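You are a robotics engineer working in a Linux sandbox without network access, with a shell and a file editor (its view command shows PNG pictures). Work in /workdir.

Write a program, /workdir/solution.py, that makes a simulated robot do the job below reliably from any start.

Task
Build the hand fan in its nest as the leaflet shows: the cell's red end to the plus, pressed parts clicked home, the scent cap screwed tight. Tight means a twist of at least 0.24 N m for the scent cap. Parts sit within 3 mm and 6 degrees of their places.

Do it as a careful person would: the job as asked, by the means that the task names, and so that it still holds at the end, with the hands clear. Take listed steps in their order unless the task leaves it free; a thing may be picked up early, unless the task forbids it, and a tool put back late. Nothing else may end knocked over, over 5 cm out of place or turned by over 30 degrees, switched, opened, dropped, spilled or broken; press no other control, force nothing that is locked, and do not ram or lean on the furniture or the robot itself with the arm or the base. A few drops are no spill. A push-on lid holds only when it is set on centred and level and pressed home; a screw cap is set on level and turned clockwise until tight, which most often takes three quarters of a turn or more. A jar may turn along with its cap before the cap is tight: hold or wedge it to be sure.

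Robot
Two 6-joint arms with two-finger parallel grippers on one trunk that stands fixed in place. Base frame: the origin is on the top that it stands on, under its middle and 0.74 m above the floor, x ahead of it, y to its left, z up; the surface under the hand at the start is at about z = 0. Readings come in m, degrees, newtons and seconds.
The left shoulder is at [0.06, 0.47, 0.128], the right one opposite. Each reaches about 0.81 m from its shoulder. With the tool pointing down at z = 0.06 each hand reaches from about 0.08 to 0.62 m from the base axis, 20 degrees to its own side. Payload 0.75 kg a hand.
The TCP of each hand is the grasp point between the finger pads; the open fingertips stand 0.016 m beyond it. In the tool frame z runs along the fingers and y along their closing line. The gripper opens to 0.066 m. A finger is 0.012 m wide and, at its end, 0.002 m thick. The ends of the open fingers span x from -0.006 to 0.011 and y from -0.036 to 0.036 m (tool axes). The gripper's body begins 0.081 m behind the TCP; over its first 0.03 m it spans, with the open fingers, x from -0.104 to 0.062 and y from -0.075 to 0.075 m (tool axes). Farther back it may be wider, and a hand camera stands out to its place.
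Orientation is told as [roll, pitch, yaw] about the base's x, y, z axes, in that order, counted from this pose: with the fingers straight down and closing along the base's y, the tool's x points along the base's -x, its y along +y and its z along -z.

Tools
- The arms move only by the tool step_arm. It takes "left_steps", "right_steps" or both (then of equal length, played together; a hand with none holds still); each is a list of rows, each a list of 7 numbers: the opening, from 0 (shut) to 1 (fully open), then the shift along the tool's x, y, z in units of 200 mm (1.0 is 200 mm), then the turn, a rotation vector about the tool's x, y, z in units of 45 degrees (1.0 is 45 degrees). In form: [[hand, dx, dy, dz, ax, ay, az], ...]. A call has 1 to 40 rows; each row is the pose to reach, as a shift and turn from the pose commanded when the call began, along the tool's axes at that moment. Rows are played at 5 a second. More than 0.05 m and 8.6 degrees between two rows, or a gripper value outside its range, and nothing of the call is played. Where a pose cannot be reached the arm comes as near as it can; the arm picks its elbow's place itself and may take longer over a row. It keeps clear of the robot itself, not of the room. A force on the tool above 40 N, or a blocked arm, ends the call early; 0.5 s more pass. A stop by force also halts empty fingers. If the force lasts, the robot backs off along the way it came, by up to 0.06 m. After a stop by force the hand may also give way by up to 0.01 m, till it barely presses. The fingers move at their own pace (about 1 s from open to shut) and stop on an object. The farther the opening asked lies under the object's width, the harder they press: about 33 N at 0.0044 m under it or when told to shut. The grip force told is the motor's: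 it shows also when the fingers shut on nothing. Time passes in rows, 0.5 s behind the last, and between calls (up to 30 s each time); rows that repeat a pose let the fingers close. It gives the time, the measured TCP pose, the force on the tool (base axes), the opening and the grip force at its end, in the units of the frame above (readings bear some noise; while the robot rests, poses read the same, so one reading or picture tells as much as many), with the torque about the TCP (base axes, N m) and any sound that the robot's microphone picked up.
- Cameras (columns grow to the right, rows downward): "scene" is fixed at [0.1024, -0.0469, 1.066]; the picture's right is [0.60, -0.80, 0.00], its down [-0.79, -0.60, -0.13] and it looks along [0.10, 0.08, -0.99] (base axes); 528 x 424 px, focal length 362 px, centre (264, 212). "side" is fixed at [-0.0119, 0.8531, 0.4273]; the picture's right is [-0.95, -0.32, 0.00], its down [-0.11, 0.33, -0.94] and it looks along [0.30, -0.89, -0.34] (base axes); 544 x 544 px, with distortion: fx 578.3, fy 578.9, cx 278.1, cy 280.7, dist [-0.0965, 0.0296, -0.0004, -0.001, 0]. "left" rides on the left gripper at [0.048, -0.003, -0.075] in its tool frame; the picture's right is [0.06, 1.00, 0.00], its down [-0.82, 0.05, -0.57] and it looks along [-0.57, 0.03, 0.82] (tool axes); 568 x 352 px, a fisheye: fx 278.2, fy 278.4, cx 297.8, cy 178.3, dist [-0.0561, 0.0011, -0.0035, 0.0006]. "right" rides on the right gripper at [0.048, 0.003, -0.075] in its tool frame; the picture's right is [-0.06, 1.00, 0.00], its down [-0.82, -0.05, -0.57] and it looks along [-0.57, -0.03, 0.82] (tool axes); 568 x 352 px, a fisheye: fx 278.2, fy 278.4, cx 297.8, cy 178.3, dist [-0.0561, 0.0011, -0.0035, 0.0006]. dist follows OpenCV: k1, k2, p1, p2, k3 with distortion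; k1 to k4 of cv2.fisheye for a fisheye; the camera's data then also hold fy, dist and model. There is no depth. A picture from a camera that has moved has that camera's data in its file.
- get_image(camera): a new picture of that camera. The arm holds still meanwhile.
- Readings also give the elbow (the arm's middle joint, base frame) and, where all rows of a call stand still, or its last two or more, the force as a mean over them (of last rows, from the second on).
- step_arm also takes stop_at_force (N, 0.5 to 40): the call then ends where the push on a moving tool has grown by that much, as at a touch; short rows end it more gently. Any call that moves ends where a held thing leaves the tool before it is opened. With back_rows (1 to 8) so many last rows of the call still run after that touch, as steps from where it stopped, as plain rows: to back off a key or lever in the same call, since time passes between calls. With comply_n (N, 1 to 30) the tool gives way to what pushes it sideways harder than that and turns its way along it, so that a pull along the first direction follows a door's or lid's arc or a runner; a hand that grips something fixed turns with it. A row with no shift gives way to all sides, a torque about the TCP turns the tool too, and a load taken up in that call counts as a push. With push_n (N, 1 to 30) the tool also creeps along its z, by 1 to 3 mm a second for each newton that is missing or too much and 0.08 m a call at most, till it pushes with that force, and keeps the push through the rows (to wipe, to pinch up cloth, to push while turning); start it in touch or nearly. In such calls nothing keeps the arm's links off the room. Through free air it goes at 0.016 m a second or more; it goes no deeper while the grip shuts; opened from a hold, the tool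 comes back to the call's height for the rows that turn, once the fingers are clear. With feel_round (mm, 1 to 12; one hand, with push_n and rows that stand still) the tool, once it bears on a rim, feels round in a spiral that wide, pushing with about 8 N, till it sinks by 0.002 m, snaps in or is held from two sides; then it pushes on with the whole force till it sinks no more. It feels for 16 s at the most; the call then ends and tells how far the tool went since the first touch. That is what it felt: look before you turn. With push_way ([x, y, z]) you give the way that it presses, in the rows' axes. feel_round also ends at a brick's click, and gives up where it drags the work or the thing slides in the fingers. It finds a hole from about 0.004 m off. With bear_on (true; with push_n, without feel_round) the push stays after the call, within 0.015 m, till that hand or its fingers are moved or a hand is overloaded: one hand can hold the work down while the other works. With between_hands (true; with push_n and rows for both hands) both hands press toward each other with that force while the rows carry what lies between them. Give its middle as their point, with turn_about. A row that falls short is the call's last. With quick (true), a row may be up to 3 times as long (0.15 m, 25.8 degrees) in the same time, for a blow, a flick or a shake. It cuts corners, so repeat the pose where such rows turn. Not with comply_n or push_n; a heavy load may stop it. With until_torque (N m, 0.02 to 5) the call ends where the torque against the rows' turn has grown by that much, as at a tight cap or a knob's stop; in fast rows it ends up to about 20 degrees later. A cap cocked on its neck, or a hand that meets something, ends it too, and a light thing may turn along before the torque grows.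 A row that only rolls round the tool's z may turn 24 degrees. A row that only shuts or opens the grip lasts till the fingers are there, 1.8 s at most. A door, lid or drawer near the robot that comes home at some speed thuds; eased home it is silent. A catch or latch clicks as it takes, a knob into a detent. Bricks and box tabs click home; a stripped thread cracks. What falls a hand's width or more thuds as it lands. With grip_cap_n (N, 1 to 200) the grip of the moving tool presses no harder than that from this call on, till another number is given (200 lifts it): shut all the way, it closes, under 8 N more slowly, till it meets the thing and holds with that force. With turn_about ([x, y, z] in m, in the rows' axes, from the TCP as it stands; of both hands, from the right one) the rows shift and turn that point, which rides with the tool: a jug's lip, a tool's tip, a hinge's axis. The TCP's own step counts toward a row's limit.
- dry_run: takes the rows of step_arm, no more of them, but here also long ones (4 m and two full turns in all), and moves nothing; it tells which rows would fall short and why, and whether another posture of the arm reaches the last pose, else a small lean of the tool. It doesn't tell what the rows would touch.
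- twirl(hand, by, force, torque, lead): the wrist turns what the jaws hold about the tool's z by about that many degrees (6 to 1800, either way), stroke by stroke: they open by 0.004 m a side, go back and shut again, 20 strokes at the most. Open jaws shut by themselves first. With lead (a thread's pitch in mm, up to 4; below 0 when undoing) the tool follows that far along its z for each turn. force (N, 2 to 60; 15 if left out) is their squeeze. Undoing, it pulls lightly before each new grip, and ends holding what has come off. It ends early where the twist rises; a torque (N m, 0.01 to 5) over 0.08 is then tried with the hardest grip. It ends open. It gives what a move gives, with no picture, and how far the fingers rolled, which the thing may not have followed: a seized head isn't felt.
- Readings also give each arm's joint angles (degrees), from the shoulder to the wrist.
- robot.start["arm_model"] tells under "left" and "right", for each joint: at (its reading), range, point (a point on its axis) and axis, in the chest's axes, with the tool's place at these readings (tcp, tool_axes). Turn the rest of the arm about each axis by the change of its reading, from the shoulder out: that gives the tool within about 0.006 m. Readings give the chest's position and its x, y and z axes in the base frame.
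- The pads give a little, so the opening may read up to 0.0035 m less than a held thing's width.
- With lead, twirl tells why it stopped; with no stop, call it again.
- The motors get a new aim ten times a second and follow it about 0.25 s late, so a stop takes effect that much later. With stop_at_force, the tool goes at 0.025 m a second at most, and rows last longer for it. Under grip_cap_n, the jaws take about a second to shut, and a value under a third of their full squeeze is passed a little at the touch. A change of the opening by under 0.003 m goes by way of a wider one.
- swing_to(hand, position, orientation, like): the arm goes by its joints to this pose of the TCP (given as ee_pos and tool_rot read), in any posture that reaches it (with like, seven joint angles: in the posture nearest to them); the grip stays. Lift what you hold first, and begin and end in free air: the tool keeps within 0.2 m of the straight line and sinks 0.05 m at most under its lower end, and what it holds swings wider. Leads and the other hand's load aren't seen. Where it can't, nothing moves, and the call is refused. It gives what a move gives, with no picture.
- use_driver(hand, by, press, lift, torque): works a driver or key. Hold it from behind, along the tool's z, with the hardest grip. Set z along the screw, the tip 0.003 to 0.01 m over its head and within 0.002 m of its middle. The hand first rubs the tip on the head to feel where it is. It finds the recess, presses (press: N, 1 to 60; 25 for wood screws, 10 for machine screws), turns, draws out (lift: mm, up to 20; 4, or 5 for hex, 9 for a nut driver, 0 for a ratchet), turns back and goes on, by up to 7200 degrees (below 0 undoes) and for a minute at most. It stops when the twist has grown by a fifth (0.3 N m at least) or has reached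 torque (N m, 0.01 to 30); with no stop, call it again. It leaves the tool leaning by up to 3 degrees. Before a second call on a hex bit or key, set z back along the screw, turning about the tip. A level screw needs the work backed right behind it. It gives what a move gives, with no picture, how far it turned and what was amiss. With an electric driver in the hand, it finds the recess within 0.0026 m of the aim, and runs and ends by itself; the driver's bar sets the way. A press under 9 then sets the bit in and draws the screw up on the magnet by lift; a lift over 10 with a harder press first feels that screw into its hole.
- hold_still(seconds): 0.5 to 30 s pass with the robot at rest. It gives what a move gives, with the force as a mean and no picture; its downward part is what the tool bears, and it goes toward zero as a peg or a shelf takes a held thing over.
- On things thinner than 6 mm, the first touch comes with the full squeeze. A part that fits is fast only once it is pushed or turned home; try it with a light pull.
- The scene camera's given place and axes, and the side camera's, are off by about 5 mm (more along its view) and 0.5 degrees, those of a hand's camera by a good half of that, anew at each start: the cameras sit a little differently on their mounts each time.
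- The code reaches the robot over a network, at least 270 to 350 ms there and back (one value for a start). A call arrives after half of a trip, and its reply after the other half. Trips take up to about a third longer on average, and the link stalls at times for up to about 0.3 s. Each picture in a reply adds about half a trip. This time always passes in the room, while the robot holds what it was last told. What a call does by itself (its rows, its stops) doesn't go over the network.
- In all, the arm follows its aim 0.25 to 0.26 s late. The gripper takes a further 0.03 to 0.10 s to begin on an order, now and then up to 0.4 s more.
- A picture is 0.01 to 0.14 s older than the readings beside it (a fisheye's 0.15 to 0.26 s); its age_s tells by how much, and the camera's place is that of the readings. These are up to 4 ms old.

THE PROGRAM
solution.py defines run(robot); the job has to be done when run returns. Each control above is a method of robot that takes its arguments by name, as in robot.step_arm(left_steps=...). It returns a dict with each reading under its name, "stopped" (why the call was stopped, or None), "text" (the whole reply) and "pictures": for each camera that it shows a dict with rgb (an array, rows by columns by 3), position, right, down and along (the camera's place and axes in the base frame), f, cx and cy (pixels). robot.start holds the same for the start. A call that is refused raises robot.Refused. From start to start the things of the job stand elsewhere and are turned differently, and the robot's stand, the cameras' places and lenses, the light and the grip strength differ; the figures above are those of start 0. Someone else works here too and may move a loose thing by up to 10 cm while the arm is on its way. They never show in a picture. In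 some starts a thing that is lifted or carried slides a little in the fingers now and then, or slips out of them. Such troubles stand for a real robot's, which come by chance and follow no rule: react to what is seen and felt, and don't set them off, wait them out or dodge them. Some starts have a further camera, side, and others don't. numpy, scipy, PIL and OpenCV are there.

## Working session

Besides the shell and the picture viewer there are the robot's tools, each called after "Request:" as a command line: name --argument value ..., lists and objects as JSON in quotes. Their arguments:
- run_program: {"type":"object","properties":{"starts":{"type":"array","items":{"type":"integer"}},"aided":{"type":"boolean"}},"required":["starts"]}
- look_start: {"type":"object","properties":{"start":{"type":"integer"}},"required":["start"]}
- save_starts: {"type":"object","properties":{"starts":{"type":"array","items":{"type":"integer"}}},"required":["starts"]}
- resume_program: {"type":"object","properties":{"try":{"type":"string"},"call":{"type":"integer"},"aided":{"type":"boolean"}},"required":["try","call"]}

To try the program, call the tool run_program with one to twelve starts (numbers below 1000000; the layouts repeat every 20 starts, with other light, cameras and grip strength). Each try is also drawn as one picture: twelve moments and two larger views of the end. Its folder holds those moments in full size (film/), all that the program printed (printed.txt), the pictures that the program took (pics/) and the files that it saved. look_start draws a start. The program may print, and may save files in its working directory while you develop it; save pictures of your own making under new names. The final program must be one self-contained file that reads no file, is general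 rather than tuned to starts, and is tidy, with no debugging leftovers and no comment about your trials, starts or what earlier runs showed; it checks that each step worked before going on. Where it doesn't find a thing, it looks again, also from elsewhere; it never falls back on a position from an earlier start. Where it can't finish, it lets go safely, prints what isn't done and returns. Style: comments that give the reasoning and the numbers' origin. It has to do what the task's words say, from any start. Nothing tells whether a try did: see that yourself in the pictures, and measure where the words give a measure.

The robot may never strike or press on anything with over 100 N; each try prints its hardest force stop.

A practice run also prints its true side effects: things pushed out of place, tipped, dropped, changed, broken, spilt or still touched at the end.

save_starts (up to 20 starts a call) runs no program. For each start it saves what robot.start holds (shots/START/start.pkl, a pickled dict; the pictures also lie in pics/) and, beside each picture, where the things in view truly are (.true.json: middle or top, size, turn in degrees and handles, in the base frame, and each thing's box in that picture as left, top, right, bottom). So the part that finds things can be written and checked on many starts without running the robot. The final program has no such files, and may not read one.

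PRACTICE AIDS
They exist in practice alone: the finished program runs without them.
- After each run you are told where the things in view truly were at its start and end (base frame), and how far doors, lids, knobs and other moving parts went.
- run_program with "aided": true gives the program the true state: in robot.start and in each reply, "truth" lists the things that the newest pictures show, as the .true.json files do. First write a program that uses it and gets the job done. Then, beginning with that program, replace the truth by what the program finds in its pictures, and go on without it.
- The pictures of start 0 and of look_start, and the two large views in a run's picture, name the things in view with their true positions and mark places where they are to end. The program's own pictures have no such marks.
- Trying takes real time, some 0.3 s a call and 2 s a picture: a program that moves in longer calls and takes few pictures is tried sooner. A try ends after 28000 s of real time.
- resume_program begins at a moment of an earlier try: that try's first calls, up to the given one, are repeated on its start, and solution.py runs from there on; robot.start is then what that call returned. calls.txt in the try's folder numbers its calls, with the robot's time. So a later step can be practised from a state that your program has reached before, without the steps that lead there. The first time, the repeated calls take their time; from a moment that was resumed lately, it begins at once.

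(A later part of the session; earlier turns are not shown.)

```bash
cd /workdir; cat src/00_doc.txt src/40_arm.py src/50_hand.py
```

```text
"""Builds the hand fan in its nest, in the leaflet's order.

The hand cameras map the bench, and each part is measured by fitting a model of its edges to the
pictures. The motors' readings are some millimetres and degrees off, but a part in the fingers and
its seat are seen by the same camera in nearly the same posture, so that error cancels. Every step
is checked by sight, by the fingers' width or by the click; a step that fails is taken up again
after a fresh look at the bench.

Lengths are in mm, angles in radians, forces in N and twists in N m unless said otherwise.
"""

# --------------------------------------------------------------------------------------
# The arm. All motion is planned in joint angles, where sag and friction are simple.
# --------------------------------------------------------------------------------------

FULL_OPENING = 66.0
FINGERTIP = np.array([3.8, 0.0, 16.0])  # middle of the two fingertips in the tool frame
# N mm of torque for each radian between a joint and its command, from pressing on the table.
JOINT_STIFFNESS = np.array([200e3, 200e3, 220e3, 60e3, 68e3, 17e3])


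class Interrupted(Exception):
    """A move ended early, or the arm is not where it was sent."""


class Chain:
    """Forward and inverse kinematics from the robot's own arm model."""

    JOINTS = [0, 1, 3, 4, 5, 6]  # the third of the seven listed joints is a dummy

    def __init__(self, model, chest):
        self.home = np.radians(model["at"])[self.JOINTS]
        self.limits = np.radians(model["range"])[self.JOINTS]
        self.points = apply(chest, 1000 * np.array(model["point"])[self.JOINTS])
        self.axes = unit(np.array(model["axis"])[self.JOINTS]) @ chest[:3, :3].T
        self.tool = chest @ pose(nearest_rotation(np.transpose(model["tool_axes"])),
                                 1000 * np.array(model["tcp"]))
        self.shoulder = self.points[1]

    def frames(self, q):
        """The tool's pose, and each joint's axis and a point on it."""
        rotation, shift = np.eye(3), np.zeros(3)
        axes, points = np.empty((6, 3)), np.empty((6, 3))
        for k in range(6):
            axes[k], points[k] = rotation @ self.axes[k], rotation @ self.points[k] + shift
            rotation = rotation @ rotation_of(self.axes[k] * (q[k] - self.home[k]))
            shift = points[k] - rotation @ self.points[k]
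        return pose(rotation, shift) @ self.tool, axes, points

    def forward(self, q):
        return self.frames(q)[0]

    def jacobian(self, q):
        tool, axes, points = self.frames(q)
        return tool, np.vstack([np.cross(axes, tool[:3, 3] - points).T, axes.T])

    def solve(self, goal, q):
        """The joint angles for `goal` that are reached from q; None if there are none."""
        q = np.array(q, float)
        scale = np.array([1, 1, 1, 200, 200, 200])
        for _ in range(25):
            tool, jacobian = self.jacobian(q)
            error = scale * np.r_[goal[:3, 3] - tool[:3, 3],
                                  vector_of(goal[:3, :3] @ tool[:3, :3].T)]
            if np.abs(error).max() < 0.005:
                return q
            jacobian = jacobian * scale[:, None]
            step = np.linalg.solve(jacobian.T @ jacobian + 4 * np.eye(6), jacobian.T @ error)
            q += step * min(1.0, 0.5 / np.abs(step).max())
            q[2] = max(q[2], 2 * DEG)  # the elbow bends one way only
        return None


class Arm:
    """`q` are the joint angles as the motors read them; the links stand at q + `zero_error`."""

    def __init__(self, robot, side, clicks):
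        self.robot, self.side = robot, side
        self.sign = 1 if side == "left" else -1
        start = robot.start
        chest = pose(nearest_rotation(np.transpose(start["chest axes"])),
                     1000 * np.array(start["chest position"]))
        self.chain = Chain(start["arm_model"][side], chest)
        self.zero_error = np.zeros(6)
        self.mount = None          # the camera's pose in the tool frame
        self.opening = FULL_OPENING
        self.learnt = np.zeros((6, 2))  # what the model lacks of each joint's sag and friction
        self.forget_sag()
        self.bearing = np.zeros(6)      # the share of the command that presses down
        self.clicks = clicks            # catches that were heard to "snap" in or "pop" out
        self.load = None                # (part, its pose in the tool frame)
        self.read(start)
        self.command, self.in_step = self.q.copy(), False

    # ---- state

    def read(self, reply):
        side = self.side
        rotation = Rotation.from_euler("xyz", reply[side + "_tool_rot"], degrees=True).as_matrix()
        reading = pose(rotation @ DOWN, 1000 * np.array(reply[side + "_ee_pos"]))
        # Joints (to 0.1 degrees) and pose (to 0.1 mm and degrees) together give q more finely.
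        q = np.radians(reply[side + "_joint angles"])[Chain.JOINTS]
        tool, jacobian = self.chain.jacobian(q)
        error = np.r_[reading[:3, 3] - tool[:3, 3], vector_of(reading[:3, :3] @ tool[:3, :3].T)]
        weighted = jacobian.T * np.repeat([1, 1 / DEG ** 2], 3)
        self.q = q + np.linalg.solve(weighted @ jacobian + np.eye(6) / DEG ** 2, weighted @ error)
        self.force = np.array(reply.get(side + "_mean force", reply[side + "_force"]))
        self.torque = np.array(reply[side + "_torque"])
        self.width = 1000 * reply[side + "_width"]
        self.squeeze = reply[side + "_grasp_force"]
        for line in reply["text"].splitlines():
            if line.startswith("heard:"):
                self.clicks += re.findall("snap|pop", line)
        self.reply = reply

    def last_heard(self, click):
        return self.clicks[-1:] == [click]

    def tool(self, q=None):
        return self.chain.forward((self.q if q is None else q) + self.zero_error)

    def reach(self, goal, q):
        """Joint angles for a pose, in the posture of q; None if out of range."""
        q = self.chain.solve(goal, q + self.zero_error)
        if q is None or (q < self.chain.limits[:, 0] + 5 * DEG).any() or (
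                q > self.chain.limits[:, 1] - 5 * DEG).any():
            return None
        return q - self.zero_error

    def near(self, goal, q=None):
        q = self.reach(goal, self.q if q is None else q)
        if q is None:
            raise Interrupted("a pose is out of reach")
        return q

    def posture(self, goal):
        """Joint angles for a pose with the elbow up and the wrist down; None if out of range."""
        wrist = goal[:3, 3] - 200 * goal[:3, 2] - self.chain.shoulder  # 200 mm behind the TCP
        if np.linalg.norm(wrist) > 600:
            return None
        home, q = self.chain.tool, self.chain.home.copy()
        reach = home[:3, 3] - self.chain.shoulder
        swing = wrapped(np.arctan2(wrist[1], wrist[0]) - np.arctan2(reach[1], reach[0]))
        q[0] += swing * np.sign(self.chain.axes[0, 2])
        roll = yaw_of(goal @ pose(DOWN)) - yaw_of(home @ pose(DOWN)) - swing
        q[5] = wrapped(q[5] + roll * np.sign(self.chain.axes[5, 2]))
        q = self.chain.solve(goal, q)
        if q is None:
            return None
        q[5] = wrapped(q[5])
        room = np.minimum(q - self.chain.limits[:, 0], self.chain.limits[:, 1] - q)
        return q - self.zero_error if room.min() > 12 * DEG and q[4] > 12 * DEG else None

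    # ---- sag and friction

    def lead(self, q, way):
        """How far the command must lie beyond q for joints that come from the side `way`."""
        tool, _, points = self.chain.frames(q)
        out = np.linalg.norm((tool[:3, 3] - points[1])[:2])
        # Measured in free air: the shoulder's sag and friction grow with the reach.
        sag = np.array([0, -0.0029 * (out - 90), -0.5, 0, 0, 0])
        friction = np.array([0.22, 0.15 - 0.35 * sag[1], 0.3, 0.2, 0.1, 0.35])
        return sag * DEG + self.learnt[:, 0] + way * np.maximum(friction * DEG + self.learnt[:, 1], 0)

    def forget_sag(self):
        self.learnt[:, 0] = 0
        self.doubt = np.tile(np.diag([0.2 * DEG, 0.15 * DEG]) ** 2, (6, 1, 1))

    def learn(self, miss, way, travel):
        """Kalman update after a free move: friction stays, the sag changes with the posture."""
        for k in np.flatnonzero(travel > 0.1 * DEG):
            doubt, row = self.doubt[k], np.array([1, way[k]])
            doubt[0, 0] += (0.02 * DEG + 0.004 * travel.max()) ** 2
            gain = doubt @ row / (row @ doubt @ row + (0.13 * DEG) ** 2)
            self.learnt[k] += gain * np.clip(miss[k], -0.5 * DEG, 0.5 * DEG)  # more is a touch
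            doubt -= np.outer(gain, row @ doubt)

    def send(self, commands, openings=None, **options):
        """Play joint commands as rows, at most 40 to a call."""
        openings = [self.opening] * len(commands) if openings is None else openings
        for first in range(0, len(commands), 40):
            back, rows = inverse(self.chain.forward(self.command)), []
            for command, opening in list(zip(commands, openings))[first:first + 40]:
                twist = to_twist(back @ self.chain.forward(command))
                rows.append([float(np.clip(opening / FULL_OPENING, 0, 1)),
                             *(twist[:3] / 200).tolist(), *(twist[3:] / (45 * DEG)).tolist()])
            self.order(self.robot.step_arm, **{self.side + "_steps": rows}, **options)
            self.command, self.opening = np.array(command), opening

    def order(self, control, **arguments):
        try:
            self.read(control(**arguments))
        except self.robot.Refused as refusal:
            raise Interrupted(f"the robot refuses a move ({refusal})") from None
        if self.reply["stopped"]:
            # After an early end, the commanded pose that rows count from is only roughly known.
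            self.command, self.bearing = self.q + self.lead(self.q, 0), np.zeros(6)
            self.in_step = False
            raise Interrupted(self.reply["stopped"])

    def follow(self, path, force=None, **options):
        """Go through joint angles, each joint's command leading it by its sag and friction.

        Near or in touch, give a force: the tool then also bears straight down with so many N.
        """
        before, command = self.q, self.command - self.bearing
        self.bearing = -(force or 0) * self.chain.jacobian(path[-1])[1][2] / JOINT_STIFFNESS
        anchor, way, commands = before.copy(), np.zeros(6), []
        for q in path:
            moves = np.abs(q - anchor) > 0.04 * DEG  # the others keep their command, and so stay
            way[moves], anchor[moves] = np.sign(q - anchor)[moves], q[moves]
            command = np.where(moves, q + self.lead(q, way), command)
            commands.append(command + self.bearing)
        self.send(commands if options.get("quick") else self.spaced(commands), **options)
        miss = path[-1] - self.q
        if force is None:
            if np.abs(miss).max() > 2.5 * DEG:
                self.in_step = False
                raise Interrupted("the arm did not get where it was sent")
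            self.learn(miss, way, np.abs(self.q - before))

    def spaced(self, commands, shift=42.0, turn=7.5 * DEG):
        """The commands, with more put between them where a row would be too long."""
        rows, last = [], self.command
        for command in commands:
            count = 1
            while True:
                steps = np.linspace(last, command, count + 1)
                poses = [self.chain.forward(step) for step in steps]
                twists = np.array([to_twist(inverse(a) @ b) for a, b in zip(poses, poses[1:])])
                excess = max(np.linalg.norm(twists[:, :3], axis=1).max() / shift,
                             np.linalg.norm(twists[:, 3:], axis=1).max() / turn)
                if excess <= 1:
                    break
                count = max(count + 1, int(count * excess))
            rows += list(steps[1:])
            last = command
        return rows

    # ---- moves

    def swing(self, q):
        """Go by the robot's own joint move, after which the commanded pose is known again."""
        command = q + self.lead(q, np.sign(q - self.q))
        goal = self.chain.forward(command)
        angles = Rotation.from_matrix(goal[:3, :3] @ DOWN).as_euler("xyz", degrees=True)
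        self.order(self.robot.swing_to, hand=self.side, position=(goal[:3, 3] / 1000).tolist(),
                   orientation=angles.tolist(), like=np.degrees(np.insert(command, 2, 0)).tolist())
        self.command, self.bearing, self.in_step = command, np.zeros(6), True

    def straight(self, goal, step=12.0):
        """Joint angles along the straight line from the tool to `goal`."""
        start = self.tool()
        shift, turn = goal[:3, 3] - start[:3, 3], vector_of(goal[:3, :3] @ start[:3, :3].T)
        count = int(max(np.linalg.norm(shift) / step, np.linalg.norm(turn) / (6 * DEG))) + 1
        path = [self.q]
        for part in np.arange(1, count + 1) / count:
            path.append(self.near(pose(rotation_of(turn * part) @ start[:3, :3],
                                       start[:3, 3] + shift * part), path[-1]))
        return path[1:]

    def slide(self, goal, force=None):
        self.follow(self.straight(goal), force)

    def miss(self, goal, point=FINGERTIP):
        return apply(goal, point) - apply(self.tool(), point)

    def settle(self, goal, across, up, point=FINGERTIP):
        """Creep up on a pose: each move ends about 0.5 mm off, but the reading tells where.

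        A stretched arm sticks and slips by a millimetre or more, so the demands ease with time.
        """
        for count in range(13):
            miss = self.miss(goal, point)
            turn = np.linalg.norm(vector_of(goal[:3, :3] @ self.tool()[:3, :3].T))
            off = max(np.hypot(*miss[:2]) / across, abs(miss[2]) / up, turn / (0.8 * DEG))
            if off < max(1, count / 4):
                return True
            if count in (4, 8) and off > 2.5:  # a joint that sticks teaches nothing: start afresh
                self.forget_sag()
                self.slide(shifted(goal, z=6))
            self.slide(goal)
        return False

    def bear_down(self, goal, most, deepest, done=lambda: False):
        """Sink toward a pose, harder whenever the hand stops, up to `most` N; returns its height."""
        force, height = 0, -self.miss(goal)[2]
        while force <= most and height > deepest and not done():
            self.slide(shifted(goal, z=height - 2), force)
            before, height = height, -self.miss(goal)[2]
            force += 2 * (before - height < 0.6)
        return height

    def jaws(self, opening, **options):
        self.send([self.command] * 2, [opening] * 2, **options)

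    def rest(self):
        """Let the arm come to rest: a hand camera's picture is up to 0.26 s old."""
        self.send([self.command])


# --------------------------------------------------------------------------------------
# The hand: how it looks to its own camera, and the room it takes up.
# --------------------------------------------------------------------------------------

# One finger of the shut gripper in the tool frame, from its outline in the hand cameras.
TIP_NEAR, TIP_FAR, ROOT_FAR = (8.7, -0.15, 16), (-1.1, -0.15, 16), (-21.6, 5.55, -40)
TIP_BACK, MIDDLE_BACK = (8.7, 1.85, 16), (14.85, 15.3, -15)
FINGER_OUTLINE = [TIP_NEAR, TIP_FAR, ROOT_FAR, (-32, 8, -66), (-30, 50, -75), (20, 90, -75),
                  (28, 34, -52), (27, 29, -47), (19, 24, -36), TIP_BACK, TIP_NEAR]


def both_fingers(points, width):
    points = np.asarray(points, float) + (0, width / 2, 0)
    return points, points * (1, -1, 1)


def finger_shape(width):
    shape = Shape()
    for a, b in ((TIP_NEAR, TIP_FAR), (TIP_FAR, ROOT_FAR), (TIP_BACK, MIDDLE_BACK)):
        for points in both_fingers(np.linspace(a, b, 21)[1:-1], width):
            shape.curve(points)
    return shape


def mask_fingers(view, mount, width):
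    outline = np.vstack([np.linspace(a, b, 8) for a, b in zip(FINGER_OUTLINE, FINGER_OUTLINE[1:])])
    mask = np.zeros_like(view.usable)
    for points in both_fingers(outline, width):
        pixels = view.lens.project(apply(inverse(mount), points))
        cv2.fillPoly(mask, [np.round(pixels).astype(np.int32)], 1)
    view.usable[cv2.dilate(mask, np.ones((7, 7), np.uint8)) > 0] = 0


# Boxes round the gripper's rail, its camera, the bracket opposite that, and the wrist.
HAND_BOXES = (((-24, -75, -100), (24, 75, -72)), ((30, -12, -92), (62, 12, -66)),
              ((-115, -24, -140), (-24, 24, -98)), ((-36, -36, -235), (36, 36, -110)))
HAND_BODY = np.vstack([list(itertools.product(*(np.linspace(a, b, (b - a) // 37 + 2)
                                                for a, b in zip(*box)))) for box in HAND_BOXES])


def finger_points(width):
    sections = ((16, -2.0, 9.5, 0, 2.2), (-15, -13, 15, 3, 15.3), (-45, -24, 27, 6, 29))
    corners = np.array([[(x, y, z) for x in (x0, (x0 + x1) / 2, x1) for y in (y0, y1)]
                        for z, x0, x1, y0, y1 in sections])
    finger = np.vstack([np.linspace(corners[0], corners[1], 9),
                        np.linspace(corners[1], corners[2], 4)[1:]]).reshape(-1, 3)
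    return np.vstack(both_fingers(finger, width))


def hand_points(arm):
    """Points all over the hand and what it holds, in the tool frame."""
    if arm.load is None:
        return np.vstack([HAND_BODY, finger_points(arm.opening)])
    part, held = arm.load
    return np.vstack([HAND_BODY, finger_points(part.width), apply(held, part.points)])


def take_picture(arm):
    arm.rest()
    picture = arm.robot.get_image(camera=arm.side)["pictures"][arm.side]
    if arm.mount is None:  # the picture's data tell the mount as it was drawn up
        axes = np.transpose([picture["right"], picture["down"], picture["along"]])
        arm.mount = inverse(arm.chain.forward(arm.q)) @ pose(
            nearest_rotation(axes), 1000 * np.array(picture["position"]))
    view = View(picture, arm.tool() @ arm.mount)
    rows, columns = np.indices(view.usable.shape)
    middle = np.array(view.usable.shape) / 2
    view.usable[np.hypot(rows - middle[0], columns - middle[1]) > 262] = 0  # the lens's rim
    return view


def look(arm):
    view = take_picture(arm)
    mask_fingers(view, arm.mount, arm.width)
    return view


def calibrate_camera(arm):
    """The camera sits a few mm off its mount; the fingers' outlines tell how."""
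    place = None
    for opening in (12.0, 38.0, FULL_OPENING):
        arm.jaws(opening)
        view, fingers = take_picture(arm), finger_shape(arm.width)
        if place is None:
            place = inverse(arm.mount)
            carry = adjoint(arm.mount)
            covariance = carry @ spread(3, 3, 0.25, 0.25) @ carry.T
            starts = [found for z in (-6, -3, 0, 3, 6)
                      for found in view.search(fingers, place @ level(z=z), 8, keep=1)]
        fit = max((view.refine(fingers, start, place, covariance, reaches=(4, 3, 2, 2))
                   for start in starts), key=lambda f: f.support)
        place, covariance, starts = fit.place, fit.covariance, [fit.place]
    arm.mount = inverse(place)
    return fit.support
```

```bash
cd /workdir; cat src/60_site.py src/27_catalogue.py src/25_parts.py
```

```text
# --------------------------------------------------------------------------------------
# The site: what stands where, and how the arms' readings err.
# --------------------------------------------------------------------------------------

PLATE_TOP = 10.0  # the shell's head lies on the nest's plate
STAND = Shape().tube(0, 52, 0, 40).tube(0, 25, 0, 900)  # the robot's own pole


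class Site:
    def __init__(self, robot):
        self.clicks = []
        self.arms = [Arm(robot, side, self.clicks) for side in ("left", "right")]
        self.parts = parts_of_the_fan()
        self.nest = None
        self.fixtures = [(STAND, np.eye(4))]  # tall things
        self.clutter = []                     # what else is neither a part nor the nest
        self.sightings = []  # of the nest: (arm, joint angles, Fit in the camera's frame)
        self.surveys = 0
        self.faults = []       # what has gone wrong for good
        self.upset = False     # whether a step has broken off, and the hands are to recover
        self.in_doubt = False  # whether something may have moved since the last survey

    def work(self):
        """The nest with the parts that are in it, in the shell's frame."""
        shape = Shape().add(nest_shape(), level(z=-9.0), edges=not self.parts[0].fitted)
        for part in self.parts:
            if part.fitted:
                shape.add(part.shape, part.seat, edges=part.looks <= 1)
        return shape

    def work_place(self):
        return self.nest @ level(z=PLATE_TOP)

    def obstacles(self, without=None):
        loose = [(part.shape, part.place) for part in self.parts
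                 if part.place is not None and part is not without]
        work = [] if self.nest is None else [(self.work(), self.work_place())]
        return loose + work + self.fixtures + self.clutter

    def calibrate(self):
        """Find the joints' zero errors with which the nest stands still and lies level."""
        noise = spread(0.7, 0.7, 0.25, 0.25)  # what zero errors alone do not explain

        def errors(x):
            zeros = {"left": x[:6], "right": x[6:12]}
            rows = [x[:12] / (2.5 * DEG)]
            for arm, q, fit in self.sightings:
                seen = arm.chain.forward(q + zeros[arm.side]) @ arm.mount @ fit.place
                error = to_twist(inverse(level(x[12], x[13], PLATE_TOP, x[14])) @ seen)
                rows.append(np.linalg.solve(np.linalg.cholesky(fit.covariance + noise), error))
            return np.concatenate(rows)

        start = np.r_[self.arms[0].zero_error, self.arms[1].zero_error,
                      self.nest[:2, 3], yaw_of(self.nest)]
        result = least_squares(errors, start, x_scale=[DEG] * 12 + [3, 3, DEG],
                               loss="soft_l1", f_scale=2, max_nfev=12)
        self.arms[0].zero_error, self.arms[1].zero_error = result.x[:6], result.x[6:12]
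        self.nest = level(*result.x[12:14], 0, result.x[14])


def clearance(points, obstacles):
    """The least distance from the points to the obstacles, counted up to 40 mm."""
    least = 40.0
    for shape, place in obstacles:
        local = apply(inverse(place), points)
        low, high = shape.bounds()
        local = local[((local > low - least) & (local < high + least)).all(1)]
        if len(local):
            least = min(least, shape.distance(local).min())
    return least


def body_room(tool, obstacles):
    points = apply(tool, HAND_BODY)
    return min(clearance(points, obstacles), points[:, 2].min())


def find(view, shape, expected, covariance, reach=0.0, yaws=(0.0,), heights=(0.0,), screens=()):
    """The best fit of a shape near its expected pose in the base frame."""
    back = inverse(view.camera)
    prior, screens = back @ expected, [(other, back @ place) for other, place in screens]
    fits = [view.refine(shape, prior, prior, covariance, screens)]
    for z in heights if reach else ():
        for start in view.search(shape, prior @ level(z=z), reach, yaws, screens):
            fits.append(view.refine(shape, start, start @ level(z=-z), covariance, screens))
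    return max(fits, key=lambda fit: fit.support)


# --------------------------------------------------------------------------------------
# Ways through free air.
# --------------------------------------------------------------------------------------

CARRY_HEIGHTS = (50, 70, 90, 110, 130)  # nothing that lies loose is taller than 34 mm


def bare_way(arm, start, goal, obstacles):
    """The corners of a way across the bench that takes the load over other things least."""
    cells = np.mgrid[0:700:10, -600:600:10, 5:6].reshape(3, -1).T
    gaps = np.min([shape.distance(apply(inverse(place), cells)) for shape, place in obstacles], 0)
    over = np.clip((min(arm.load[0].radius, 45) + 20 - gaps) / 20, 0, 1)
    toll = np.float32(1 + 10 * over).reshape(70, 120)
    nodes = np.mgrid[130:540:30, -450:451:30].reshape(2, -1).T
    out = np.linalg.norm(nodes - arm.chain.shoulder[:2], axis=1)
    nodes = np.vstack([goal[:2, 3], start[:2, 3],
                       nodes[(out > 220) & (out < 570) & (np.linalg.norm(nodes, axis=1) > 170)]])
    legs = nodes - nodes[:, None]
    lengths = np.linalg.norm(legs, axis=2)
    along = nodes[:, None, None] + legs[:, :, None] * np.linspace(0.025, 0.975, 20)[:, None]
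    costs = sample(toll, (along[..., ::-1] + (600, 0)) / 10).mean(2) * lengths + 15  # 15 a corner
    _, onward = shortest_path(costs * (lengths < 250), indices=0, return_predecessors=True)
    corners, node = [], onward[1]
    while node > 0:
        corners.append(nodes[node])
        node = onward[node]
    return corners


def crossing(arm, q, goal, q_goal, corners=()):
    """Joint angles along straight lines on which a held part stays level; None if out of reach."""
    start = arm.tool(q)
    turn = goal[:3, :3] @ start[:3, :3].T
    rough = (q_goal - q)[[0, 5]] @ np.sign(arm.chain.axes[[0, 5], 2])
    yaw = rough + wrapped(yaw_of(turn) - rough)
    rest = vector_of(rotation_of([0, 0, -yaw]) @ turn)
    height = max(start[2, 3], goal[2, 3])
    points = np.array([start[:3, 3], *((x, y, height) for x, y in corners), goal[:3, 3]])
    gone = np.r_[0, np.linalg.norm(np.diff(points, axis=0), axis=1).cumsum()]
    count = int(max(gone[-1] / 30, abs(yaw) / (7 * DEG), np.linalg.norm(rest) / (5 * DEG))) + 1
    path = [q]
    for part in np.arange(1, count + 1) / count:
        rotation = rotation_of([0, 0, yaw * part]) @ rotation_of(rest * part) @ start[:3, :3]
        place = [np.interp(part * gone[-1], gone, values) for values in points.T]
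        q = arm.reach(pose(rotation, place), path[-1])
        if q is None:
            return None
        path.append(q)
    return path[1:] if np.abs(path[-1] - q_goal).max() < DEG else None


def route(arm, goal, obstacles):
    """Up, across and down to `goal`, as low as keeps 12 mm clear of everything."""
    points, start, q_goal = hand_points(arm), arm.tool(), arm.posture(goal)
    if q_goal is None:
        raise Interrupted("a pose is out of reach")

    def raised(place, height):
        return shifted(place, z=max(0, height - apply(place, points)[:, 2].min()))

    def drawn(place, anchor, distance):
        way = (anchor - place[:3, 3])[:2]
        return shifted(place, *unit(way) * min(distance, np.linalg.norm(way) / 2))

    # Nearer to the shoulder the arm can go higher; amid its half of the bench it has most room.
    detours = [(arm.chain.shoulder, distance, ()) for distance in (0, 60, 140)]
    detours += [((300, 200 * arm.sign, 0), distance, ()) for distance in (60, 140)]
    if arm.load is not None:
        detours.insert(0, (arm.chain.shoulder, 0, bare_way(arm, start, goal, obstacles)))
    # The arm cuts corners at speed, so the hand's body gives tall things a wide berth if it can.
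    for berth, (*detour, corners), height in itertools.product((28, 0), detours, CARRY_HEIGHTS):
        first, last = raised(start, height), raised(goal, height)
        berth = min(berth, body_room(first, obstacles) - 2, body_room(last, obstacles) - 2)
        path = [arm.q]
        stops = [first, drawn(first, *detour), drawn(last, *detour), last, goal]
        for index, stop in enumerate(stops):
            q = arm.posture(stop) if index >= 2 else arm.reach(stop, path[-1])
            leg = None if q is None else crossing(arm, path[-1], stop, q, corners * (index == 2))
            if leg is None or 0 < index < 4 and any(
                    clearance(apply(tool, points), obstacles) < 12
                    or body_room(tool, obstacles) < berth for tool in map(arm.tool, leg)):
                break
            path += [step for step in leg if np.abs(step - path[-1]).max() > 1e-4]
        else:
            return path[1:] or path
    raise Interrupted("there is no free way for the hand")


def strain(arm, goal):
    """How awkward a pose is, with room to rise above it: 0 when easy, inf when out of reach."""
    q = arm.posture(shifted(goal, z=70))
    if q is None or arm.posture(goal) is None:
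        return np.inf
    bend, roll = q[2] / DEG, abs(q[5]) / DEG
    # A stretched arm moves in jerks; a folded one brings the wrist close to its own base.
    if not 25 < bend < 150:
        return np.inf
    return max(0, (55 - bend) / 15) ** 2 + max(0, (bend - 130) / 15) ** 2 + (roll / 150) ** 4


def travel(site, arm, goal):
    arm.follow(route(arm, goal, site.obstacles()))


def parking_place(arm):
    return pose(pointing(0, 0), (250, 440 * arm.sign, 200))


def park(site, arm):
    if np.linalg.norm(arm.miss(parking_place(arm))) > 30:
        travel(site, arm, parking_place(arm))


def aimed(arm, target, yaw, lean, distance):
    """The tool pose from which the camera has `target` in the middle of its picture."""
    rotation = pointing(yaw, lean)
    return pose(rotation, target - rotation @ apply(arm.mount, (0, 0, distance)))


def viewpoints(site, arm, target, first):
    """Tool poses that show a point from several sides, the first of them from so far off."""
    out = np.arctan2(*(target - arm.chain.shoulder)[1::-1])
    for turn, distance in ((0, first), (-55, 170), (55, 170), (0, 150), (-30, 200), (30, 200)):
        for back, lean in itertools.product((0, 50, 100), (-15, 0, 15, 25)):
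            goal = aimed(arm, target, out + turn * DEG, lean * DEG, distance + back)
            if (strain(arm, shifted(goal, z=-40)) < 2 and apply(goal, FINGERTIP)[2] > 60
                    and clearance(apply(goal, hand_points(arm)), site.obstacles()) > 25):
                yield goal
                break


def sight_nest(site, arm):
    """Look at the nest from several sides; the differences show the joints' zero errors."""
    count = 0
    for goal in viewpoints(site, arm, apply(site.nest, (-50, 0, 10)), 230):
        travel(site, arm, goal)
        # Until the first sighting, the camera may be some centimetres from where it is read.
        search = (14,) if count else (40, np.radians([-5, 0, 5]), (-16, -8, 0, 8, 16))
        view = look(arm)
        fit = find(view, site.work(), site.work_place(), spread(10, 8, 3, 3), *search)
        note("nest", arm, view, site.work(), fit, site.work_place())
        if fit.support > 0.55:
            site.sightings.append((arm, arm.q.copy(), fit))
            site.calibrate()
            count += 1
        if count == 4:
            break
    log("  zero", np.degrees(arm.zero_error), site.nest[:2, 3])
    if count < 2:
        raise Interrupted(f"the {arm.side} hand's camera does not make out the nest")


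def leaflet_shape():
    """A tent card, from the middle of its front foot; it leans back by 36 degrees."""
    return Shape().add(Shape().box(-2, 160, -212, 212, 0, 328), pose(rotation_of([0, 36 * DEG, 0])))


# Tints as View.tints gives them, read off the parts in pictures under various light.
GREY, LILAC, PINK, YELLOW = (0.66, 0.25), (0.72, 0.48), (1.17, 0.49), (0.72, -0.42)
GREEN, BLUE = (0.0, -0.2), (0.22, 0.66)
REDDER, BRIGHTER, DARKER = (1, 0, 0), (0, 0, 1), (0, 0, -1)


class Part:
    """A part of the fan: how it looks, where it is held, and where it goes."""

    def __init__(self, name, shape, tint, seat, entry, grip, width, face=None,
                 turns=None, mark=None, looks=0, drop=-np.inf, length=None):
        self.name, self.shape, self.tint = name, shape, tint
        self.seat = level(seat[0], 0, seat[1])  # its pose in the shell's frame when it is home
        self.entry = entry                      # how far above the seat it first can touch
        self.grip = np.array([grip[0], 0, grip[1]])  # where the fingertips go
        self.width = self.breadth = width       # between the fingers: now, and as a rule
        self.length = length                    # of a roller, which can also be held by its ends
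        self.face = face                        # the height at which to press a part that clicks
        self.clicks = face is not None
        self.drop = drop                        # from this far above its seat it is let slide in
        self.round = turns is None              # it may be held and seated at any turn
        self.turns = np.radians(range(0, 360, 20) if self.round else turns)  # with one outline
        self.grip_yaws = np.r_[self.turns, self.turns + np.pi / 2] if length else self.turns
        self.mark = mark                        # a spot whose tint tells its ends apart
        self.looks = looks if self.round else 1  # turns in a circle that look alike; 0 for any
        self.place = None                       # where it lies, as far as that is known
        self.astray = False                     # it does not lie flat on the bench
        self.missed = None                      # where it was thought to be when a step failed
        self.origin = None                      # where it was last taken up from the bench
        self.fitted = False
        self.botched = []                       # tool poses from which taking it up has failed
        edges = shape.edges_from(np.array([1e3, 0, 0]))[:, :3]
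        self.points = edges[::len(edges) // 80 + 1]
        self.top, self.middle = edges[:, 2].max(), np.mean(shape.bounds(), 0)
        self.radius = np.hypot(edges[:, 0], edges[:, 1]).max()

    def yaws(self, step):
        """The turns to try when looking for it."""
        return np.radians(np.arange(0, 360 / self.looks, step) if self.looks else [0])

    def laid_flat(self, place):
        """The pose upright on the bench with the same middle and turn."""
        turned = level(yaw=yaw_of(place))
        return shifted(turned, *(apply(place, self.middle) - apply(turned, self.middle))[:2])

    def width_in(self, grasp):
        return self.length if self.length and abs(grasp[0, 1]) > 0.7 else self.breadth

    def grasp(self, yaw, lean):
        """The tool's pose in the part's frame. A leaning fingertip's corner dips by 5 mm sin."""
        rotation = pointing(yaw, lean)
        return pose(rotation, self.grip + (0, 0, 5 * abs(np.sin(lean))) - rotation @ FINGERTIP)


def parts_of_the_fan():
    """In the leaflet's order."""
    ends, sides = (0, 180), (0, 90, 180, 270)
    return [
        Part("front shell", shell_shape(), LILAC + (0.05,), (0, 0), 10, (-52, 20), 42, None, ends),
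        Part("motor", motor_shape(), (0.7, 0.15, 0.55), (0, 6.4), 7, (0, 10), 24, 15.4),
        Part("five-blade impeller", impeller_shape(), GREY + (0.75,), (0, 24.5), 10, (0, 10), 23.4,
             15.6, looks=5, drop=5),
        Part("power key", key_shape(), GREY + (0.42,), (-56, 12), 7, (0, 9), 15),
        Part("speed board", board_shape(), BLUE + (-0.15,), (-56, 25), 6, (0, 6.2), 12.7, None,
             sides, ((-10.7, -7.5, 4.55), BRIGHTER)),
        Part("short cell", cell_shape(), GREEN + (0.5,), (-106, 19), 10, (0, 7), 18, 17,
             ends, ((20, 0, 18), REDDER), length=50),
        Part("handle cover", cover_shape(), LILAC + (0.6,), (-89, 24.6), 6, (0, 8), 42, 19.6,
             ends, ((33, 0, 19.6), DARKER)),
        Part("speed wheel", disc_shape(9.05, 0.8, 10.5), PINK + (0.2,), (-56, 44.5), 7, (0, 4), 18,
             11.3),
        Part("back grille", grille_shape(), LILAC + (0.15,), (0, 28), 6, (0, 18), 30, 24.6),
        Part("scent pad", disc_shape(8.5, 0.75, 9.25), YELLOW + (0.7,), (0, 52.5), 5, (0, 5.5), 17),
        Part("scent cap", cap_shape(), GREY + (0.7,), (0, 52.6), 9, (0, 5), 30),
    ]

# The sizes below were measured in close-ups of the parts from several sides. Each part's
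# origin is on the table under it; the shell's and the nest's is the middle of the head,
# with the handle along -x.

def nest_shape():
    s = Shape().oblong(-150.8, 52.2, -52.2, 52.2, 8.6, step=4).box(-150.8, 52.2, -52.2, 52.2, 0, 8.6)
    s.ring(42.3, 17.3, step=3).ring(35.2, 17.3, step=3).tube(35.2, 42.3, 8.6, 17.3)
    s.box(-128.7, -108.4, -22, 22, 8.6, 23)
    for side in (1, -1):
        s.line((-128.7, side * 28.2, 32.2), (-108.4, side * 28.2, 32.2))
        s.box(-128.7, -108.4, side * 22, side * 28.2, 8.6, 32.2)
    for x in (-128.7, -108.4):
        s.line((x, -20, 23), (x, 20, 23))
    return s


def shell_shape():
    s = Shape().ring(35.1, 34, BRIM, arc=(-140, 140)).ring(31.95, 34, -1).ring(35.1, 1.4, step=3)
    s.tube(31.95, 35.1, 0, 34, outline=True).tube(0, 32, 0, 4)
    s.ring(16.65, 13, 1).ring(11.9, 13, -1).tube(12.3, 16.6, 4, 13)            # motor seat
    s.line((-37.5, 21, 34), (-37.5, -21, 34), 1).box(-37.5, -32, -21, 21, 14, 34)  # neck
    s.line((-140, 21, 30.2), (-140, -21, 30.2), BRIM)
    s.line((-137.7, 18.8, 30.2), (-137.7, -18.8, 30.2), -1)
    s.box(-140, -137.7, -21, 21, 17, 30.2).box(-140, -37.5, -19, 19, 14, 16.8)
    for side in (1, -1):
        s.line((-40, side * 21.1, 30.2), (-140, side * 21.1, 30.2), side * BRIM)
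        s.line((-40, side * 18.8, 30.2), (-137.7, side * 18.8, 30.2), -side)
        s.line((-40, side * 21.1, 17.9), (-140, side * 21.1, 17.9), step=4)
        s.box(-140, -37.5, side * 18.8, side * 21.1, 17.9, 30.2)
        s.tube(0, 2.8, 17, 25, at=(-47, side * 11)).tube(0, 1.5, 25, 31, at=(-47, side * 11))
        for x in (-126, -90):                                                  # cell cradles
            s.oblong(x, x + 4.2, *sorted((side * 9.65, side * 12.15)), 27.1, 1)
            s.box(x, x + 4.2, side * 9.65, side * 12.15, 17, 27.1)
    s.ring(8.55, 17.9, 1, at=(-56, 0)).ring(5.05, 17.9, -1, at=(-56, 0))        # key hole
    s.oblong(-70, -66.9, -13, 13, 25.05, 1).box(-70, -66.9, -13, 13, 17, 25)    # board rib
    for x0, x1 in ((-133.8, -132), (-80.9, -78.05)):                           # contacts
        s.oblong(x0, x1, -5.1, 5.1, 29.6).box(x0, x1, -5.1, 5.1, 17, 29.6)
    return s


def motor_shape():
    """Its bare side mirrors the bench, so only the dark foot and the top make edges."""
    s = Shape().ring(12, 15.4, BRIM, step=1.2).ring(12, 1, -1).tube(0, 12, 0, 15.4)
    s.ring(3.65, 16.6, step=1.2).tube(0, 3.65, 15.4, 16.6)
    return s.tube(0, 1.45, 16.6, 26.6, outline=True).ring(1.45, 26.6, 1)


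def impeller_shape():
    s = Shape().ring(11.7, 15.6, BRIM, step=1.5).tube(0, 11.7, 0, 15.6).lattice(28.7, 2, 9.3)
    t = np.linspace(0, 1, 9)[:, None]
    parabola = np.hstack([(1 - t) * (1 - 2 * t), 4 * t * (1 - t), t * (2 * t - 1)])
    # A blade's high edge, tip and low edge, each through three (radius, degrees, z) points.
    outline = ([(13, -1.1, 9.4), (19.4, 1.9, 9.3), (25.85, 12.5, 9.5)],
               [(25.85, 12.5, 9.5), (28.7, -15.6, 7.2), (26.15, -43.7, 2.5)],
               [(26.15, -43.7, 2.5), (19.6, -47.5, 2.5), (13, -49.6, 2.4)])
    for blade, points in itertools.product(range(5), outline):
        radius, angle, z = (parabola @ points).T
        angle = (angle + 72 * blade) * DEG
        s.curve(np.c_[radius * np.cos(angle), radius * np.sin(angle), z - 0.4], -1)
    return s


def key_shape():
    s = Shape().ring(7.5, 12, step=1).ring(7.5, 5.4, step=1).ring(4.7, 0, step=1)
    return s.tube(0, 7.5, 5.4, 12, outline=True).tube(0, 4.7, 0, 5.4, outline=True)


def board_shape():
    s = Shape().oblong(-14, 14, -15, 15, 1.65, BRIM, 1.5).oblong(-14, 14, -15, 15, 0, -1, 1.5)
    s.box(-14, 14, -15, 15, 0, 1.65)
    for y in (-11, 11):                                                        # pin holes
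        s.oblong(7.2, 10.8, y - 1.8, y + 1.8, 1.65, -BRIM, 1.2)
    for sides, top, sign in (((-6.35, 6.35, -6.35, 6.35), 10.75, 1),           # pot
                             ((-13.2, -8.2, -12, -3), 4.55, 1),                # plug
                             ((-12.85, -8.4, 3.8, 12.45), 3, 0)):              # chip
        s.oblong(*sides, top, sign, 1.3).box(*sides, 1.65, top)
    s.tube(0, 3.75, 10.75, 19.4, outline=True).tube(0, 2.7, 19.4, 26.1, outline=True)
    return s.ring(2.7, 26.1, 1, step=1.2)


def cell_shape():
    """The red end points along +x."""
    s = Shape().tube(0, 9.05, -24.7, 23.8, outline=True)
    for z in (-24.7, 15.8, 23.8):
        s.ring(9.05, z, step=1.2)
    return Shape().add(s, pose(rotation_of([0, 90 * DEG, 0]), [0, 0, 9]))


def cover_shape():
    s = Shape().oblong(-51, 51, -21, 21, 5.6, step=3).box(-51, 51, -21, 21, 5.6, 15.75)
    s.box(-49.9, 49.1, -18, 18, 15.75, 19.6).box(-48, 48, -18.5, 18.5, 0, 5.6)
    s.oblong(28.55, 37.35, -4.4, 4.4, 19.6, -BRIM, 1)
    for side, end in ((1, 49.1), (-1, -49.9)):
        s.line((51, side * 21, 15.75), (-51, side * 21, 15.75), side * BRIM, 3)
        s.line((end, -14, 19.6), (end, 14, 19.6), side * BRIM)
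        s.line((side * 51, -18, 17.8), (side * 51, 18, 17.8), side * BRIM)
    return s


def grille_shape():
    s = Shape().ring(35.1, 16.1, BRIM).ring(30.05, 16.1, -1).ring(35.1, 6.1)
    s.tube(30.05, 35.1, 6.1, 16.1, outline=True).tube(29, 31.5, 0, 6.1).lattice(30, 12, 16)
    s.ring(15.1, 24.6, 1).tube(0, 15.1, 14, 24.6, outline=True)
    return s.ring(11.55, 29.15, 1).ring(9.55, 29.15, -1).tube(9.55, 11.55, 24.6, 29.15)


def disc_shape(radius, low, high):
    """Both rims are rounded off; `low` and `high` are where the straight side ends."""
    s = Shape().ring(radius, high, BRIM, step=1.2).ring(radius, low, step=1.5)
    return s.tube(0, radius, 0, high, outline=True)


def cap_shape():
    """Like the motor's, its side is a mirror."""
    return Shape().ring(14.95, 12.2, BRIM, step=1.2).tube(0, 14.95, 0, 12.2)
```

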